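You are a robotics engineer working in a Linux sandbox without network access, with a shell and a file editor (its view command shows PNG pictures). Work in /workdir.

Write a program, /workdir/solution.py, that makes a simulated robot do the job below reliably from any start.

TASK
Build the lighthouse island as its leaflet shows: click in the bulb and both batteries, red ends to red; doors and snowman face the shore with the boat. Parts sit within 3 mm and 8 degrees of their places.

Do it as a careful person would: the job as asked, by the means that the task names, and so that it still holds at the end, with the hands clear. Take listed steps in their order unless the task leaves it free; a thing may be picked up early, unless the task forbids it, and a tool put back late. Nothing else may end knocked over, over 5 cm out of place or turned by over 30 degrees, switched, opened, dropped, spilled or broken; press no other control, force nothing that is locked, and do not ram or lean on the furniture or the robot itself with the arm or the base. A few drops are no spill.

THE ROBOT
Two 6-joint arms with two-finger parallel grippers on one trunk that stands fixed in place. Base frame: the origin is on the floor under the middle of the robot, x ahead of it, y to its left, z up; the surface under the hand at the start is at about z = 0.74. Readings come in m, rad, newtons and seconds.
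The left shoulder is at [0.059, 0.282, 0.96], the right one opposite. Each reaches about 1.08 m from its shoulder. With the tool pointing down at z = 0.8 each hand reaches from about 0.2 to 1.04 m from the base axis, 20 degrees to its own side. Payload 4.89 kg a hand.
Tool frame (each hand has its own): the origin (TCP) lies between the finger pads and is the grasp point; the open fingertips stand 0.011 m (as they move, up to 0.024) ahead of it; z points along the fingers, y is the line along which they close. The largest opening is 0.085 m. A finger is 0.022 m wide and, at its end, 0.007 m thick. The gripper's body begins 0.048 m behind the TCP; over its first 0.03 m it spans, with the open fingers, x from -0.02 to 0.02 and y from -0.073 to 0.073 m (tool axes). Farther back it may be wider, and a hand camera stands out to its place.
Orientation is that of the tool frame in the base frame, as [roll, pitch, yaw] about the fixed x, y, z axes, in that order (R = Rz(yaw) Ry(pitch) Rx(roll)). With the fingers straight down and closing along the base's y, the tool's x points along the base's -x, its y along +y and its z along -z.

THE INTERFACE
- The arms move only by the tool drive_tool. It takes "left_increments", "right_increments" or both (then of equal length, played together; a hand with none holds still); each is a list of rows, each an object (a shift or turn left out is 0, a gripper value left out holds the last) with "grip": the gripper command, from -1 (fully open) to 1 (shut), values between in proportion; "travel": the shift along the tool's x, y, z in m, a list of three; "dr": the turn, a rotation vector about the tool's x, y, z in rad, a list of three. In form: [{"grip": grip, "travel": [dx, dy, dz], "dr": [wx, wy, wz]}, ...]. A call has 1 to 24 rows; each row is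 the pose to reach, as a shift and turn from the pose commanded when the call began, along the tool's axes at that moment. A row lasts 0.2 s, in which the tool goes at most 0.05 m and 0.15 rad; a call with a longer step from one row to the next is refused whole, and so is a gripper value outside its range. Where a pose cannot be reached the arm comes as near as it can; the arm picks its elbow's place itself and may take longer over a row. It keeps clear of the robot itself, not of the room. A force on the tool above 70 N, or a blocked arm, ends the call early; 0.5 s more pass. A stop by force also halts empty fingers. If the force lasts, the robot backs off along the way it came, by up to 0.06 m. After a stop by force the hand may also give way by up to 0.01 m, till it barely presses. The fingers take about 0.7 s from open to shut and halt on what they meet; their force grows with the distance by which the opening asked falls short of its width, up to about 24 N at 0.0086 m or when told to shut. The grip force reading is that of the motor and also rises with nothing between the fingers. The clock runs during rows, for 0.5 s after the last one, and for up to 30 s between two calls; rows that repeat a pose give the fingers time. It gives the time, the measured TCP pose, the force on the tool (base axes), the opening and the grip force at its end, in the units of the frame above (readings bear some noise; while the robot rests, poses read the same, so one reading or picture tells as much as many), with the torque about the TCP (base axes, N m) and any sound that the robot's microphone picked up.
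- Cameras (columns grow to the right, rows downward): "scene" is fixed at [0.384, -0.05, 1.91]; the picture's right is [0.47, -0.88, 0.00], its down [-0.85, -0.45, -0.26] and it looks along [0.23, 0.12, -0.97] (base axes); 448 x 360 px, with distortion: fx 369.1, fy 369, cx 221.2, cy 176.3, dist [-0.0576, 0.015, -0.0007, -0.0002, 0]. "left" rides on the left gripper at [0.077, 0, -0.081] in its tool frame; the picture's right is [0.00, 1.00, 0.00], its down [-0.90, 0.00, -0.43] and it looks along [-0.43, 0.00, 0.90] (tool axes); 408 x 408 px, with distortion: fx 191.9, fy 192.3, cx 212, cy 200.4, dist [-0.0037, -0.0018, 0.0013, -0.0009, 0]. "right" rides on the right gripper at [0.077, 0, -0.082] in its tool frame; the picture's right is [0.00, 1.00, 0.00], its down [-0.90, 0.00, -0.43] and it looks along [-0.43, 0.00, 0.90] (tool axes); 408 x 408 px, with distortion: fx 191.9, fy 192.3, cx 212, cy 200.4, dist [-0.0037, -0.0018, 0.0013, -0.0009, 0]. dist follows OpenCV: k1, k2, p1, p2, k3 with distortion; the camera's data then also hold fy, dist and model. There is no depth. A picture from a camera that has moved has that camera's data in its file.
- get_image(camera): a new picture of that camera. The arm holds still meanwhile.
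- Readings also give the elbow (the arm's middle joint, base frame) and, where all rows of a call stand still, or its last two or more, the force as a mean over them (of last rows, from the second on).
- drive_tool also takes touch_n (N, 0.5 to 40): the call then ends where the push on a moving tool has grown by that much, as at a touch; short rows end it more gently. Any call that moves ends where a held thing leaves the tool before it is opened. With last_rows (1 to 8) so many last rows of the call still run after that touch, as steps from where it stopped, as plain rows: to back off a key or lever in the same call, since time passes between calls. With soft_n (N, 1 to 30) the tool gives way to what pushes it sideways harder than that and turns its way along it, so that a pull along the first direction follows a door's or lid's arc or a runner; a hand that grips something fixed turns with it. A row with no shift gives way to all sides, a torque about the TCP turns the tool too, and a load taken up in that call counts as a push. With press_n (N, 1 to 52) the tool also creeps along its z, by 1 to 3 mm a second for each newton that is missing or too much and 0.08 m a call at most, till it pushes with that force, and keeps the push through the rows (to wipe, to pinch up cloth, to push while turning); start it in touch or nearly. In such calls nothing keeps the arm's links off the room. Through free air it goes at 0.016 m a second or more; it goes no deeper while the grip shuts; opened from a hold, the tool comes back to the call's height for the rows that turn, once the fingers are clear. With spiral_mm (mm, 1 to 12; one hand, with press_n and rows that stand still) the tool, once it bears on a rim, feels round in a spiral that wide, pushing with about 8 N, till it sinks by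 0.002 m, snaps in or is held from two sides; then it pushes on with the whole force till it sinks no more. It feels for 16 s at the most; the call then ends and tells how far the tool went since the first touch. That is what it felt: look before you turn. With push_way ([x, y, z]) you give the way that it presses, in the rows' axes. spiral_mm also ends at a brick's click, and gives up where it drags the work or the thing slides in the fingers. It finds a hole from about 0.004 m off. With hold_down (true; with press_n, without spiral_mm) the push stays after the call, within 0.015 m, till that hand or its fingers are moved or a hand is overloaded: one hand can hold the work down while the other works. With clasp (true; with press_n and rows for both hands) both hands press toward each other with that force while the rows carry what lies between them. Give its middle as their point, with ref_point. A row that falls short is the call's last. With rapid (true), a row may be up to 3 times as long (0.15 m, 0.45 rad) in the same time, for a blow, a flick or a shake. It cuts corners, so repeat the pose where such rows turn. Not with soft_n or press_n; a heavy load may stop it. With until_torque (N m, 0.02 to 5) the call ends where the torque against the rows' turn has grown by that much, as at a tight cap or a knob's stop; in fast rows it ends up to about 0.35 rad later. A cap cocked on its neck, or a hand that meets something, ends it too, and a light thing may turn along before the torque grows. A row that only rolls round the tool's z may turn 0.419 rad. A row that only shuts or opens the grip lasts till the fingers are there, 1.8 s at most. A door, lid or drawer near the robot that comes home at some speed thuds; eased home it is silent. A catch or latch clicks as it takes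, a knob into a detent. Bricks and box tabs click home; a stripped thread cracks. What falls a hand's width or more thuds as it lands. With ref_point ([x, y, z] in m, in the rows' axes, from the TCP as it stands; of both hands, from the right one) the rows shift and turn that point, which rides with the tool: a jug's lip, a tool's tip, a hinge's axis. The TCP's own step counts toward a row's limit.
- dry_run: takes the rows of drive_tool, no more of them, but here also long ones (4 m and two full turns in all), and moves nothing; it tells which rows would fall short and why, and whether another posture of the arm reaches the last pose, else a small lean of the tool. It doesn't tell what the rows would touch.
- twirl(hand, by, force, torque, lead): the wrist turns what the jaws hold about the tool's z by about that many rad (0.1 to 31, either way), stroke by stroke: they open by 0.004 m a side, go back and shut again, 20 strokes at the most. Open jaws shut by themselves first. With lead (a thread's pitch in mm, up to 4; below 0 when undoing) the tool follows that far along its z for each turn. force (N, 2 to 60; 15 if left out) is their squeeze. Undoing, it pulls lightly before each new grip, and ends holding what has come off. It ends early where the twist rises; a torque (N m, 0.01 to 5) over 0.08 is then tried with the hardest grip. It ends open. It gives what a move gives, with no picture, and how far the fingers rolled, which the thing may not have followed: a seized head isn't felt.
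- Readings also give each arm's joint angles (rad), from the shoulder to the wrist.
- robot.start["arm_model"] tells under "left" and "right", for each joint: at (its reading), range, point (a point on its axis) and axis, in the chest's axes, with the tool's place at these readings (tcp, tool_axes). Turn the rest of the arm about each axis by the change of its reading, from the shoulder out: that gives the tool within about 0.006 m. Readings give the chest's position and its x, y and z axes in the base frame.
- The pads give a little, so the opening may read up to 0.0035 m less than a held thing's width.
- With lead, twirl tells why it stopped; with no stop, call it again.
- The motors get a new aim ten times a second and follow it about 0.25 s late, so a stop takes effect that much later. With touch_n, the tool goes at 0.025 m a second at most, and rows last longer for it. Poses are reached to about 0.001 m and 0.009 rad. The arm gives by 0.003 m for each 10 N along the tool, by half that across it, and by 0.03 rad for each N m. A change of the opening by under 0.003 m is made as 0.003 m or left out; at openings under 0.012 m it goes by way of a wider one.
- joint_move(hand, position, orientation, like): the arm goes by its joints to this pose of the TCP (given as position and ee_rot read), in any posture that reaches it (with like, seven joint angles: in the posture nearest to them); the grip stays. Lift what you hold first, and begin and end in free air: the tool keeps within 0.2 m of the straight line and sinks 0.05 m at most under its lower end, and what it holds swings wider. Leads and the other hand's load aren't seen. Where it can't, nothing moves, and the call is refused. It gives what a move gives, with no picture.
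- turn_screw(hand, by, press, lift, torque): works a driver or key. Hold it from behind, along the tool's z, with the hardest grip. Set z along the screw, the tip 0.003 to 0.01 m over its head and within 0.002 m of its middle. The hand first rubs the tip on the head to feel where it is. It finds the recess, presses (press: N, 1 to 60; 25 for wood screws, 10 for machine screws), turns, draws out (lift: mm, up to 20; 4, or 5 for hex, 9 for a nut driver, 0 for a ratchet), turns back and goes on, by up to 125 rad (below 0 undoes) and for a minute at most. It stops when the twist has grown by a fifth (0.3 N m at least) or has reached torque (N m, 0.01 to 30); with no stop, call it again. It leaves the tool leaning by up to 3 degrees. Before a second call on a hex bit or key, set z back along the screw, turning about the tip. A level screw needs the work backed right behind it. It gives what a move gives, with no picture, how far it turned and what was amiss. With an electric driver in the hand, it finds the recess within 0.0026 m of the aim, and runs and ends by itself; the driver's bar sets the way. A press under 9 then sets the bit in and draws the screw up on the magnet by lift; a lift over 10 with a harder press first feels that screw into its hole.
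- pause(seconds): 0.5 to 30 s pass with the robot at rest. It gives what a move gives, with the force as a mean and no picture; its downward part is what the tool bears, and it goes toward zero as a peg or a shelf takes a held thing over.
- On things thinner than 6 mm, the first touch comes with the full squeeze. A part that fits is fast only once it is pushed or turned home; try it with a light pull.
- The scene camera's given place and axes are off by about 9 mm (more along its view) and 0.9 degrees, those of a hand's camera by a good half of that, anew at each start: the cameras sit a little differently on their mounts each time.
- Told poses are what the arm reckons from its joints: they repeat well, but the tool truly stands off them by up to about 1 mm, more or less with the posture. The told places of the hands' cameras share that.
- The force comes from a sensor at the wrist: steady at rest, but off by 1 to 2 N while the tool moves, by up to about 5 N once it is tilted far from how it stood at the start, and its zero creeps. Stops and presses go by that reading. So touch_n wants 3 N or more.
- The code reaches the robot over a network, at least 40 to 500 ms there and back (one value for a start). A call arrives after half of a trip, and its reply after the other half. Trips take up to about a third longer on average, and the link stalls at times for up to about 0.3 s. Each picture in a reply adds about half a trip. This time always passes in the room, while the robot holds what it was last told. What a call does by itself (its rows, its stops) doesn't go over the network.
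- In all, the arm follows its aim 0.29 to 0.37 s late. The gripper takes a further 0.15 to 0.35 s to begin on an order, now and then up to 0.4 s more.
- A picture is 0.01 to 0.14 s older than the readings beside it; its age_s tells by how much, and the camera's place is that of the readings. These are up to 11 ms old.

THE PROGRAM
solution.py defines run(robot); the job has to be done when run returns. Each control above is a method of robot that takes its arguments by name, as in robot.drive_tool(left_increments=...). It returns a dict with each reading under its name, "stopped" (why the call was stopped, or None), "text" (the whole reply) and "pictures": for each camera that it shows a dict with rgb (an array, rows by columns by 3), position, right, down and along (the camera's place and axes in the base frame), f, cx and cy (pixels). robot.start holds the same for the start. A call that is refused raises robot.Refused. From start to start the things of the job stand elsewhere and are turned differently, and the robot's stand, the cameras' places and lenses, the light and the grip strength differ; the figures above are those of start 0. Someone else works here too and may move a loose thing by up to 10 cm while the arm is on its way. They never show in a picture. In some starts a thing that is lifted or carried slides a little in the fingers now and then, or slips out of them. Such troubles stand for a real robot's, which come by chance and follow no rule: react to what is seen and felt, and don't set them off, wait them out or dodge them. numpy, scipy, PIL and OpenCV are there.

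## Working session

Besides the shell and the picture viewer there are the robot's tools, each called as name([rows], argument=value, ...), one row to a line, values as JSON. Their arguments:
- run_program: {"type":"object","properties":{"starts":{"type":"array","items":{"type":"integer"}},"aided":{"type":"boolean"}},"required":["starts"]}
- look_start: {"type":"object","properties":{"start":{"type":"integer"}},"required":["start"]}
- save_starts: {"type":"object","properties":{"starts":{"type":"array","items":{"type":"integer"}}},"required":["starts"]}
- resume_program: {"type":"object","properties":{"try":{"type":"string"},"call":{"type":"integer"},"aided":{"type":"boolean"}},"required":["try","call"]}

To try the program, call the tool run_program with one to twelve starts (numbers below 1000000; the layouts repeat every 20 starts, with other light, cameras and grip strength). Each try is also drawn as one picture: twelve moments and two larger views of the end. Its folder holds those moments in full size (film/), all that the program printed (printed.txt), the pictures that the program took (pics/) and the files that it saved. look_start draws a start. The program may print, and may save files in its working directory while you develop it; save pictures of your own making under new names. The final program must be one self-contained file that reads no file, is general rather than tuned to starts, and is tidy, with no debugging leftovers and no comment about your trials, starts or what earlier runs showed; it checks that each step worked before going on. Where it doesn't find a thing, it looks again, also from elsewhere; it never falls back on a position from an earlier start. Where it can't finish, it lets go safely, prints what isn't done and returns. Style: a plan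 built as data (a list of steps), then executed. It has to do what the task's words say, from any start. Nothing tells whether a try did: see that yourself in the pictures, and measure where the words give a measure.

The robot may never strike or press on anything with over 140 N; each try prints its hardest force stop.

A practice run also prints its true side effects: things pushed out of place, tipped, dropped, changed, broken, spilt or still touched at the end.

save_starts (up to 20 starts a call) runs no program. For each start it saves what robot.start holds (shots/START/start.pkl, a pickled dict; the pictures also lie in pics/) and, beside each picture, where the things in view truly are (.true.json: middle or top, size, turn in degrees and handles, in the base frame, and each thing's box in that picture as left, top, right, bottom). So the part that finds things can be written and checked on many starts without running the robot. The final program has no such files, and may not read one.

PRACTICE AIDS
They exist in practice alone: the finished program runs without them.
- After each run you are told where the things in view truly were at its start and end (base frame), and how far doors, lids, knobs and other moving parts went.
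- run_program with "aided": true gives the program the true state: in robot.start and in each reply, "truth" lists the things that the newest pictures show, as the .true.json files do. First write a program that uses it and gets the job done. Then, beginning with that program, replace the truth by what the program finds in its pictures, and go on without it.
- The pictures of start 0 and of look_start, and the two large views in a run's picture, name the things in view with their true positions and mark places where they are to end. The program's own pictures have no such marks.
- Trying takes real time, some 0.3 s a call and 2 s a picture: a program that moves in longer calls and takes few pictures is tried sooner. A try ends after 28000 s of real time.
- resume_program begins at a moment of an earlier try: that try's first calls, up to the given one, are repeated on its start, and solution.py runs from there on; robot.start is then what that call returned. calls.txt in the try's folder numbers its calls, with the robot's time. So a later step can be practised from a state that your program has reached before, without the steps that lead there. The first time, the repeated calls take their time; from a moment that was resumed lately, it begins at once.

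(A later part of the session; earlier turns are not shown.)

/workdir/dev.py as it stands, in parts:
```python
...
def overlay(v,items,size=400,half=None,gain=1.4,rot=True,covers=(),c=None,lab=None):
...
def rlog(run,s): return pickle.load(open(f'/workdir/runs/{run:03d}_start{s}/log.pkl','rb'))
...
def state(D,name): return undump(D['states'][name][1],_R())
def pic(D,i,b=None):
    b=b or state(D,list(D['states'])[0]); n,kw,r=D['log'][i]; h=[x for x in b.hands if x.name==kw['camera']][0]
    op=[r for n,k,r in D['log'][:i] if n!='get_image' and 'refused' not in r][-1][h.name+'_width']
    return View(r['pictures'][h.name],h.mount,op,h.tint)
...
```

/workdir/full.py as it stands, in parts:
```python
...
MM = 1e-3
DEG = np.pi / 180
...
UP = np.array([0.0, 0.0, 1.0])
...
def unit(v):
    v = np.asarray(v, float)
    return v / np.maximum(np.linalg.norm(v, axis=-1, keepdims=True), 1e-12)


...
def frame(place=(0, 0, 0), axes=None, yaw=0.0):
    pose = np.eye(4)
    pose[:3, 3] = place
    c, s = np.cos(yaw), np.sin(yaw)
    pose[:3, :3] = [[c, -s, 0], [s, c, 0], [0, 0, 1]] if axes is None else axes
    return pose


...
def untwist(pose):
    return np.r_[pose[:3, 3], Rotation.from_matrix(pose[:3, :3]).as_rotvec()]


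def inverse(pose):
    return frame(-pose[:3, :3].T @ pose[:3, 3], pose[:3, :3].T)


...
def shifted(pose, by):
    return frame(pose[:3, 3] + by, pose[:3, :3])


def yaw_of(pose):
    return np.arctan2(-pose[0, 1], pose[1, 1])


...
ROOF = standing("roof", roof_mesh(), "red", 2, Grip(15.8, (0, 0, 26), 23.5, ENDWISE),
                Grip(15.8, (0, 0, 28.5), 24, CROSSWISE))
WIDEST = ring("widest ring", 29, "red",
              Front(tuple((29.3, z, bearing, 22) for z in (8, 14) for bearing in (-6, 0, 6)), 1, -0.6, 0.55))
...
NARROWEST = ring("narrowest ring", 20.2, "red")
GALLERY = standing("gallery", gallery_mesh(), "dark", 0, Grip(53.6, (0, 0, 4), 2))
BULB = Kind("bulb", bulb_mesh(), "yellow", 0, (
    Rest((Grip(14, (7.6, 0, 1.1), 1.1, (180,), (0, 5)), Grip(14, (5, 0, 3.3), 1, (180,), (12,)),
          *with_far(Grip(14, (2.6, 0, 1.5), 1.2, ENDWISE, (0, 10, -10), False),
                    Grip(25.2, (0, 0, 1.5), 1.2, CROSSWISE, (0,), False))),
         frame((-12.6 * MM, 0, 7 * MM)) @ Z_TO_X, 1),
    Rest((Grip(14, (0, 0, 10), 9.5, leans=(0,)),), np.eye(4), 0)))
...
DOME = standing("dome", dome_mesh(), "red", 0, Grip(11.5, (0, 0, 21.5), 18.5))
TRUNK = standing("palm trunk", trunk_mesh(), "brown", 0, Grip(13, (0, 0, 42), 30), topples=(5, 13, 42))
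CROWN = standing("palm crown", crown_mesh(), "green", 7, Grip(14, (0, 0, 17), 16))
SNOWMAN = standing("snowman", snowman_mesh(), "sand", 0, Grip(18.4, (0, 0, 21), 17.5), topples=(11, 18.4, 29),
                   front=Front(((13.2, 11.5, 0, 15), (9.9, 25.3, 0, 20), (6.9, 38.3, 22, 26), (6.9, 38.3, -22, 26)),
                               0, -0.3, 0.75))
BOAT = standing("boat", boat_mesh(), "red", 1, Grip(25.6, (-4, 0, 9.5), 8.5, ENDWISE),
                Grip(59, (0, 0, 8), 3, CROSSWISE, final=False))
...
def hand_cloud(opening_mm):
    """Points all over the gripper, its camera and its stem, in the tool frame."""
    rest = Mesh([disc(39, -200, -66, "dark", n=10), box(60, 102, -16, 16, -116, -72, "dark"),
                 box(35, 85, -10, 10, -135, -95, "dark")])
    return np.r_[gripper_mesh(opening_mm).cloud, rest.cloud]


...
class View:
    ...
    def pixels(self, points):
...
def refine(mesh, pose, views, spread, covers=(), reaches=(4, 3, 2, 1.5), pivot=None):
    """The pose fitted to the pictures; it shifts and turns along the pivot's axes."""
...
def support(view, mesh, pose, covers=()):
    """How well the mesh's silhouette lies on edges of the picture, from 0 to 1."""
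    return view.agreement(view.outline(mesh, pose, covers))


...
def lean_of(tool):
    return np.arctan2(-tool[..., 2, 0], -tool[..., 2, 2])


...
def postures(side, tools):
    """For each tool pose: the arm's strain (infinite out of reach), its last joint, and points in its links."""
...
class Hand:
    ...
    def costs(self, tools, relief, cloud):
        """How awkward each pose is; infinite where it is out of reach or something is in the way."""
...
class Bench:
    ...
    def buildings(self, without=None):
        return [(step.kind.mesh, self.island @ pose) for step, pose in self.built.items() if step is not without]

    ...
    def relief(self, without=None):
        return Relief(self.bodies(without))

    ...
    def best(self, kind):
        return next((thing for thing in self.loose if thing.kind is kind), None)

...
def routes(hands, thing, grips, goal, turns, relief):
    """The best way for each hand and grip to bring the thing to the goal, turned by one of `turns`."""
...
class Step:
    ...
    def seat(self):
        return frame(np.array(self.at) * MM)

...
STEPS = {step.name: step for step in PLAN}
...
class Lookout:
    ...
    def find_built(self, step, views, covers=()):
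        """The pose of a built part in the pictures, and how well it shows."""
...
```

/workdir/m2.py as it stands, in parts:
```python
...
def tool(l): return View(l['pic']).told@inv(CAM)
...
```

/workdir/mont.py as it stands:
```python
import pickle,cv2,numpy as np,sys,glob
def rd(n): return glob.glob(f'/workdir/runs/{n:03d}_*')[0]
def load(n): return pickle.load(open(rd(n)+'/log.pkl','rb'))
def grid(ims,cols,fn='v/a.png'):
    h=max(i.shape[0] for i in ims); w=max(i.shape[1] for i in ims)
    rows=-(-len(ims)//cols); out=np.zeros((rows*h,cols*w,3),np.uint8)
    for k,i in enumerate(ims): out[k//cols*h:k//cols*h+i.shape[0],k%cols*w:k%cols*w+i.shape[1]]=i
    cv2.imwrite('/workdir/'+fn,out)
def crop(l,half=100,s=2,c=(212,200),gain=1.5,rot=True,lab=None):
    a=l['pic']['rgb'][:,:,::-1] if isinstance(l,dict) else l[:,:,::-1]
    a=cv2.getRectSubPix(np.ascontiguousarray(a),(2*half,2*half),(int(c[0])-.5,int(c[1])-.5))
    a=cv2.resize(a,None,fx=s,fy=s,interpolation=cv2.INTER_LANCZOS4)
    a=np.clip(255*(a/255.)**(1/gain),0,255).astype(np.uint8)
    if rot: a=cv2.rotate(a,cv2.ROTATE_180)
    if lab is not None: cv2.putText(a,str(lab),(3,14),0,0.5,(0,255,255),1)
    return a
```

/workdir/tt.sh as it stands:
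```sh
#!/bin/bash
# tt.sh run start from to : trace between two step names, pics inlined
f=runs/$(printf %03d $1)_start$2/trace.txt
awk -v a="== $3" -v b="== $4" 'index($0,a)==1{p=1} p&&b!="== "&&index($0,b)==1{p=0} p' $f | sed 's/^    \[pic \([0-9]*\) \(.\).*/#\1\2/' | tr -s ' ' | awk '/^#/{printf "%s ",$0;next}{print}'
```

View /workdir/v/a.png

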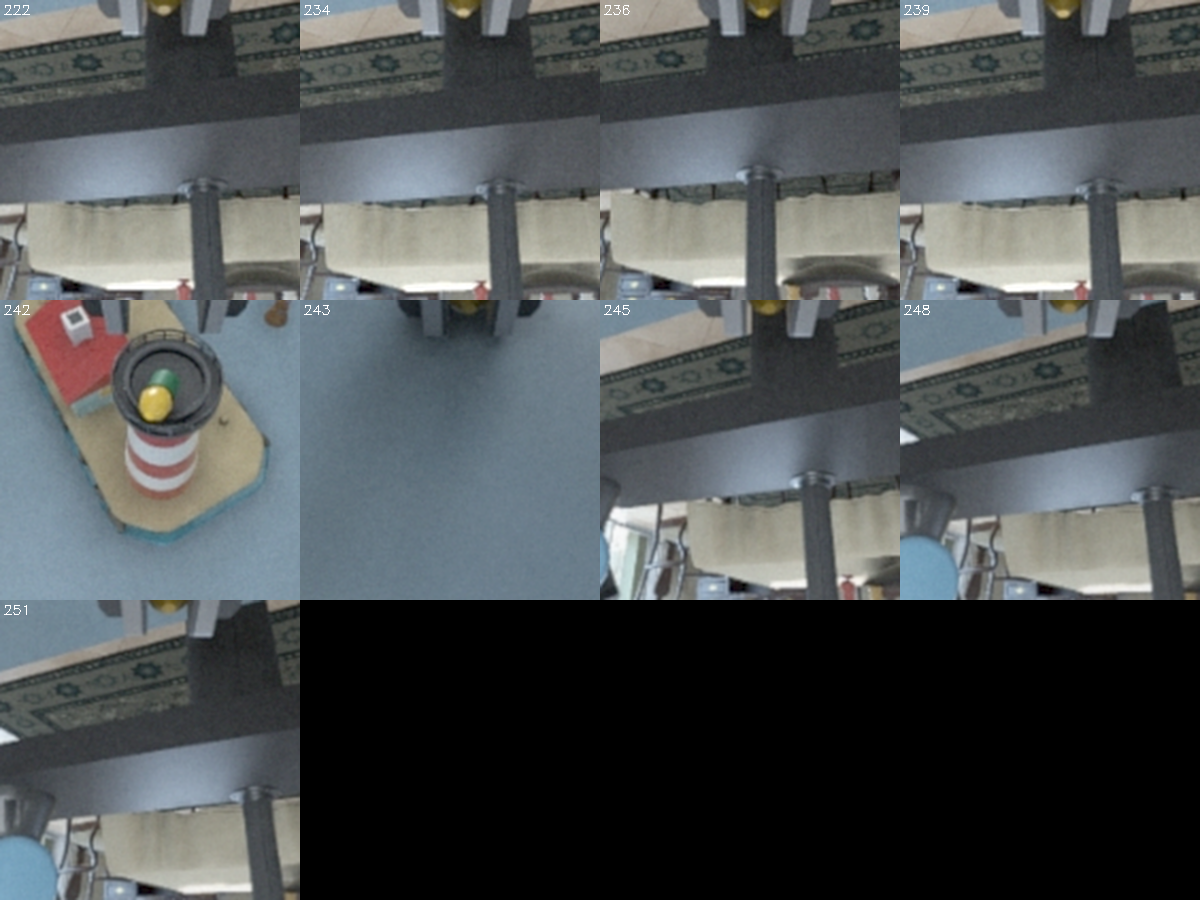

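```bash
cd /workdir && for d in runs/01[78]_start*; do s=${d##*start}; r=${d:5:3}; echo -n "$r/$s: "; ./tt.sh $((10#$r)) $s bulb pane | grep -E "load|under|^#.*set bulb 0|route" | head -4 | sed 's/set bulb 0 \([-0-9.]*\).*/h \1/' | tr '\n' ' ' | cut -c1-130; echo; done | grep -v '^$'; python - <<'E'
from dev import *
for s in (24,34):
    D=rlog(18,s); b=state(D,'bulb'); B=b.bench; st=STEPS['bulb']; th=B.best(BULB)
    R=list(routes(b.hands,th,th.rest.finals,shifted(B.island@st.seat,st.proud*UP),st.turns,B.relief(th)))
    r=min(R,key=lambda r:r.cost+.5*(r.hand is not b.active)); tool=B.island@st.seat@frame(yaw=r.turn)@inverse(th.rest.pose)@r.grasp
    print(s,r.hand.name,tool[:3,3],yaw_of(tool)/DEG,lean_of(tool)/DEG)
    for side in (1,-1):
        T=np.array([shifted(tool, side * aside * tool[:3, 1] + up * UP) for aside, up in ((0.07, 0.035), (0.075, 0.06), (0.085, 0.09))])
        print(postures(r.hand.side,T)[0], r.hand.costs(T,B.relief(th),hand_cloud(14)), postures(r.hand.side,T)[2][0].min(0))
E
```

```text
017/10: route left 5.04 118.17 5. 60. 14. #219l load 0.71 under [1.01 0.5 0. ] 0.74 #222l h 0.94 
017/12: route left 5.36 132.88 5. 45. 14. #232l load 0.68 under [-0.51 -0.21 0. ] 0.76 #235l h 1.14 
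017/13: route right 9.53 155.28 12. 165. 14. #223r #225r load 0.55 under [1.36 2.12 0.79] 0.74 #228r h 0.29 
017/14: route right 3.91 21.14 5. 240. 14. #255r #257r load 0.75 under [ 0.98 -1.18 0.06] 0.75 #260r h 0.54 
017/15: route left 3.67 97.22 5. 285. 14. #213l load 0.87 under [-0.54 0.05 0. ] 0.8 #216l h 0.95 
017/16: route left 3.59 -9.42 5. 300. 14. #242l load 0.82 under [-0.33 -1.62 0. ] 0.77 #245l h 2. 
017/17: route left 9.86 119.63 5. 60. 14. #218l load 0.21 under [ 0.58 -0.59 0. ] 0.73 #221l h -0.66 
017/18: #226l load 0.79 route left 7. 180. 5. 60. 14. #236l load 0.82 under [-0.07 -1.28 0. ] 0.79 
017/19: route left 3.56 86.14 5. 165. 14. #215l #217l load 0.74 under [-1.03 -0.44 0.06] 0.67 #220l h 1.03 
017/7: route left 3.61 123.36 5. 240. 14. #222l #224l load 0.76 under [-0.13 -0.34 -0.2 ] 0.74 #227l h 1.22 
017/8: route left 5.1 74.67 5. 45. 14. #218l #220l load 0.7 under [ 1. -1.3 -0.06] 0.68 #223l h 1.58 
017/9: route left 6.48 149.66 5. 60. 14. #281l load 0.67 under [-0.71 -1.14 0. ] 0.76 #284l h 1.41 
018/20: 
018/21: route left 3.85 79.31 5. 210. 14. #235l #237l load 0.81 under [-0.52 -0.62 -0.66] 0.75 #240l h -0.49 
018/22: 
018/23: route left 6.61 117.8 5. 60. 14. #224l load 0.8 under [-0.65 -0.58 0. ] 0.78 #227l h -0.37 
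018/24: route right 3.36 86.35 5. 240. 14. #219r load 0.81 under [-3.14 4.87 0. ] 0.74 #222r h 5.61 
018/25: route right 3.62 -30.38 5. 270. 14. #218r #220r load 0.79 under [ 0.36 -0.11 -0.71] 0.78 #223r h -0.14 
018/26: route right 4.3 -79.87 5. 255. 14. #223r load 0.85 under [ 0.68 -0.57 0. ] 0.8 #226r h -1.34 
018/31: route left 3.51 4.93 5. 285. 14. #223l load 0.76 under [-1.28 -0.94 0. ] 0.82 #226l h -0.84 
018/34: route right 4.31 20.99 5. 255. 14. #245r load 0.78 under [-2.14 4. 0. ] 0.74 #248r h 5.43 
018/36: route left 4. -7.3 5. 300. 14. #221l load 0.85 under [0.28 0.11 0. ] 0.83 #224l h -1.39 
24 right [ 0.555 -0.075  0.928] -13.849437575889901 -85.0
[inf inf inf] [inf inf inf] [ 0.699 -0.235  0.981]
[0. 0. 0.] [0. 0. 0.] [ 0.646 -0.351  0.981]
34 right [ 0.592 -0.099  0.928] -23.82332365831126 -85.0
[inf inf inf] [inf inf inf] [ 0.72  -0.292  0.981]
[0. 0. 0.] [0. 0. 0.] [ 0.646 -0.399  0.981]
```

```bash
cd /workdir && python - <<'E'
from dev import *
ims=[]
for s,i in ((24,219),(34,245)):
    D=rlog(18,s); b=state(D,'bulb'); B=b.bench; v=pic(D,i,b); g=STEPS['gallery']; due=B.island@B.built[g]
    print(s,'built',(B.built[g]-g.seat)[:3,3]/MM,'eye rel',(v.eye-due[:3,3])/MM, 'mount',untwist(b.hands[1].mount)/MM,untwist(b.hands[0].mount)/MM)
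    ims.append(overlay(v,[(GALLERY.mesh,due),(NARROWEST.mesh,B.island@B.built[STEPS['narrowest ring']])],400,70,rot=False,c=np.round(v.pixels(due[:3,3])).astype(int),lab='due'))
    pose,sc=b.find_built(g,[v]); print((pose-due)[:3,3]/MM,sc)
    ims.append(overlay(v,[(GALLERY.mesh,pose)],400,70,rot=False,c=np.round(v.pixels(due[:3,3])).astype(int),lab='fit'))
    p2=refine(GALLERY.mesh,pose,[v],(.004,.004,.003,0,0,0),B.buildings(g)); print('free z',(p2-due)[:3,3]/MM,support(v,GALLERY.mesh,p2,B.buildings(g)))
    ims.append(overlay(v,[(GALLERY.mesh,p2)],400,70,rot=False,c=np.round(v.pixels(due[:3,3])).astype(int),lab='free z'))
grid(ims,3)
E
./tt.sh 18 24 "widest ring" bulb | grep -E "==|under|set |check|island|route|SLID" | cut -c1-90 | tr '\n' ' ' | sed 's/== /\n/g'; grep mount runs/018_start[23]4/trace.txt
```

```text
24 built [-0.507 -0.205  0.   ] eye rel [ 82.696 -88.371 162.703] mount [ 4.055 -3.59  -9.471  4.91   3.122  9.571] [ 1.571  0.324  7.266 -8.436 -6.511  2.601]
[-3.94   4.145  0.   ] 0.7444487029646618
free z [-3.667  3.736  0.529] 0.755521325198182
34 built [ 1.652 -0.527  0.   ] eye rel [ 55.812 -94.158 152.464] mount [ 5.332 -1.052  2.232  6.373 -0.156  2.099] [ 4.499 -0.637  1.231 -0.471  5.544  8.837]
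[-3.055  5.055  0.   ] 0.7390019282272955
free z [-3.349  5.692 -0.692] 0.7271664602170501

widest ring 124 route left 2.29 113.7 -0. 0. 14.  SLID 0.48 [ 0.16 -6.75 0. ] island [0.43 0.11] 0.68 0.55 set widest ring 0 -0.37 [ 0.73 -0.39] [0.4 0.7 0.3] True False -0.06 [0. 0.] #146l island [-0.41 -0.21] -0. 0.72 check widest ring [ 0.53 -0.66 0. ] 0.87 
wide ring 146 route left 3.27 120. -0. 315. 14. under [ 0.96 -0.49 0. ] 0.87 set wide ring 0 0.15 [0.57 0.41] [0.2 1.3 1.1] True False -0.01 [0. 0.] #159l check wide ring [0.26 0.07 0. ] 0.88 
medium ring 159 route left 4.32 150. -10. 300. 14. under [ 0.65 -0.04 0. ] 0.85 set medium ring 0 0.2 [0.64 0.19] [0. 0.9 0.5] True False -10. [0. 0.] #172l check medium ring [0.43 0.41 0. ] 0.9 
narrow ring 172 route left 3.4 90. -0. 0. 14. under [ 0.51 -0.01 0. ] 0.89 set narrow ring 0 -0.02 [ 0.03 -0.44] [ 0.3 1.4 -0.2] True False 0.08 [0. 0.] #185l check narrow ring [ 0.1 -0.55 -0. ] 0.89 
narrowest ring 185 route left 3.38 105. -0. 315. 14. under [ 0.09 -0.57 0. ] 0.87 set narrowest ring 0 -0.03 [0.1 0.13] [0.5 0.6 1.2] True False 0.13 [0. 0.] #198l check narrowest ring [-0.09 -0.08 0. ] 0.87 
gallery 198 route left 1.42 -0. -0. 315. 14. under [0. 0.31 0. ] 0.87 set gallery 0 -0.05 [-0.46 -0.56] [ 0.9 1. -0.1] True False 0.06 [0. 0.] #211l check gallery [-0.21 -0.5 0. ] 0.75 runs/018_start24/trace.txt:mount left [ 1.57  0.32  7.27 -8.44 -6.51  2.6 ] [0.66 0.69 0.75 0.67]
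runs/018_start24/trace.txt:mount right [ 4.05 -3.59 -9.47  4.91  3.12  9.57] [0.66 0.57 0.74 0.71]
runs/018_start34/trace.txt:mount left [ 4.5  -0.64  1.23 -0.47  5.54  8.84] [0.62 0.68 0.61 0.64]
runs/018_start34/trace.txt:mount right [ 5.33 -1.05  2.23  6.37 -0.16  2.1 ] [0.66 0.7  0.78 0.69]
```

View /workdir/v/a.png

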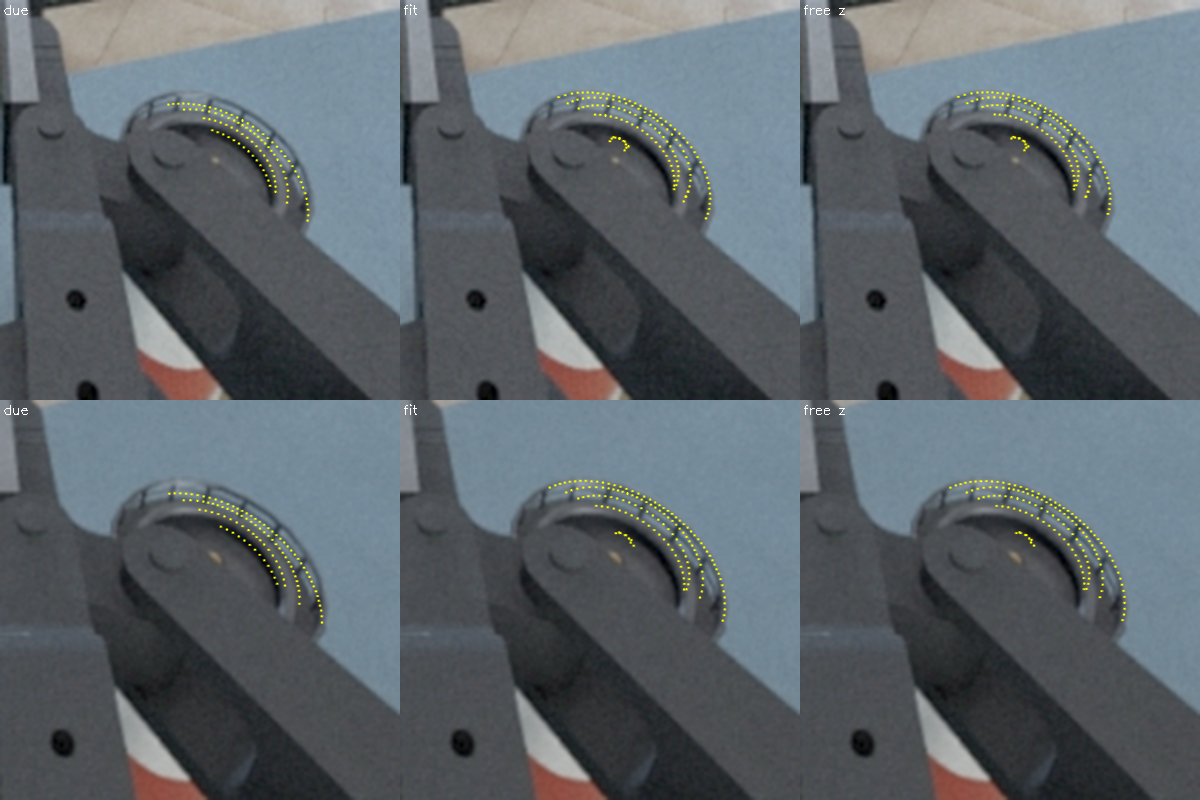

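```bash
cd /workdir
cat > t33.py <<'E'
from dev import *
from scipy.spatial import ConvexHull
for k in (WIDEST,NARROWEST,GALLERY,DOME,CROWN,BOAT,ROOF,SNOWMAN,TRUNK,BULB):
    m=k.mesh; a,b,c=m.points[m.faces.T]; vol=(np.cross(a,b)*c).sum(1)/6; com=((a+b+c)/4*vol[:,None]).sum(0)/vol.sum()
    H=ConvexHull(m.points); N=H.equations
    # roll-out: steepest descent of the height of the centre of mass from random directions
    rng=np.random.default_rng(0); d=unit(rng.normal(size=(1500,3))); P_=m.points[H.vertices]-com
    for it in range(2500):
        s=P_[(d@P_.T).argmax(1)]; d=unit(d-(0.01 if it<2000 else 0.002)*unit(s-(s*d).sum(1)[:,None]*d))
    tilt=np.degrees(np.arccos(-d[:,2])); az=np.degrees(np.arctan2(abs(d[:,1]),d[:,0]))
    key=[(int(round(t/4)*4),int(round(z/10)*10) if k.symmetry in(1,2) and 5<t<175 else 0) for t,z in zip(tilt,az)]
    print(k.name,(com/MM).round(1),[(kk,round(n/15)) for kk,n in Counter(key).most_common(9) if n>12])
E
python t33.py
```

```text
widest ring [-0.   0.  14.9] [((96, 0), 42), ((180, 0), 32), ((0, 0), 26)]
narrowest ring [-0.  -0.  14.2] [((96, 0), 56), ((0, 0), 21), ((132, 0), 16), ((180, 0), 7)]
gallery [ 0.  -0.   7.6] [((0, 0), 72), ((180, 0), 28)]
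dome [-0. -0. 11.] [((124, 0), 60), ((0, 0), 40)]
palm crown [ 0.  -0.  12.3] [((136, 0), 69), ((0, 0), 30)]
boat [-5.3 -0.1 10.1] [((72, 90), 39), ((0, 0), 20), ((120, 90), 16), ((164, 0), 13), ((144, 60), 6), ((76, 180), 4), ((132, 180), 2)]
roof [ 0.   0.  11.8] [((0, 0), 45), ((128, 90), 44), ((156, 180), 2), ((180, 0), 2), ((156, 0), 2), ((92, 180), 2), ((92, 0), 1)]
snowman [ 0.  -0.  16.7] [((100, 0), 92), ((0, 0), 8)]
palm trunk [ 0.   0.  27.5] [((96, 0), 96), ((0, 0), 4)]
bulb [ 0.  -0.  11.6] [((88, 0), 94), ((0, 0), 5)]
```

```bash
cd /workdir && ls && wc -l src/*.py && cat build.sh mkfinal.sh ed.py dev_main.py
```

```text
P_base.pkl
P_base2.pkl
__pycache__
an1.py
an2.py
ba.py
build.sh
c1.log
c2.log
col.py
core.py
dev.py
dev_main.py
devlog.py
drops.txt
e1.py
e2.py
e3.py
ed.py
ev.sh
final.py
final_v1.py
full.py
geo.py
held.py
holds_16_0.pkl
holds_16_4.pkl
lib.py
m2.py
m3.py
m4.py
m5.py
m_base.py
m_parts.py
meas.py
mkfinal.sh
mont.py
pics
rect.py
replay.py
runs
shots
solution.py
src
src_v1
start0
t1.py
t10.py
t11.py
t2.py
t20.py
t21.py
t22.pkl
t22.py
t23.py
t24.py
t25.py
t26.py
t27.py
t28.py
t29.py
t3.py
t30.py
t31.py
t32.py
t33.py
t4.py
t5.py
t6.py
t7.py
t8.py
t9.py
tr.py
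tt.sh
v
vb.py
  199 src/a_geom.py
  245 src/b_parts.py
  261 src/c_view.py
  226 src/d_find.py
  283 src/e_arm.py
  151 src/f_bench.py
  580 src/g_job.py
 1945 total
#!/bin/bash
# concatenates src/*.py into full.py (the self-contained program)
cd /workdir; python - <<'P'
import glob
t='\n\n'.join(open(f).read().strip('\n')+'\n' for f in sorted(glob.glob('src/*.py')))
open('full.py','w').write(t)
P
#!/bin/bash
# writes final.py: the sources without the dev lines
cd /workdir; ./build.sh; grep -v '  # dev$' full.py > final.py; python -c "import final" && python -m pyflakes final.py 2>/dev/null; awk 'length>120{print FILENAME": "FNR": "length}' final.py
def sub(p,*pairs):
    t=open(p).read()
    for a,b in pairs:
        assert t.count(a)==1,(p,a,t.count(a)); t=t.replace(a,b)
    open(p,'w').write(t)
def between(p,a,b,new):
    t=open(p).read(); i=t.index(a); j=t.index(b,i) if b else len(t); open(p,'w').write(t[:i]+new+t[j:])
import sys; sys.path.insert(0,'/workdir')
import full,numpy as np
from devlog import *
DROPS=int(open('/workdir/drops.txt').read().split()[0])
def run(robot):
    robot=Logged(robot); states={}; last=[None]
    full.print=lambda *a: (full.trace('PRINT',*a), print(*a) if str(a[0]).startswith(('Not done','The light')) else None)
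    def mark(b,step):
        states.setdefault(step.name,(len(robot.log)-1,dump(b)))
        if step is not last[0]: full.trace('==',step.name,len(robot.log)-1)
        last[0]=step
    aim=full.Builder.take_aim
    rng=np.random.default_rng(int(robot.start['pictures']['left']['rgb'].sum()))
    todo=set(rng.choice([s.name for s in full.PLAN],DROPS,replace=False))
    def dropping(b,step,route):
        if step.name in todo:
            todo.remove(step.name); h=route.hand; relief=b.bench.relief()
            tool=b.bench.island@step.seat@full.frame(yaw=route.turn)@full.inverse(h.load.pose)
            legs=h.path(h.aim,full.shifted(tool,0.05*full.UP),relief,h.cloud())
            if legs:
                rows=[h.rows(l) for l in legs]; n=len(rows[0]); rows=rows[0]+rows[1]
                k=max(n,int(n+(len(rows)-n)*rng.uniform(0.0,0.8))-3)
                full.trace('DROP',step.name)
                load,h.load=h.load,None
                h.drive(rows[:k+4],min(load.width+0.008,full.OPEN),k); h.load=load
                h.set_opening(0)
        return aim(b,step,route)
    full.Builder.mark=mark; full.Builder.take_aim=dropping
    try:
        full.run(robot); states['end']=(len(robot.log)-1,dump(robot.builder))
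    except Exception as e:
        print(repr(e)); full.trace(traceback.format_exc())
    finally: robot.save(states=states); full.Builder.take_aim=aim
```

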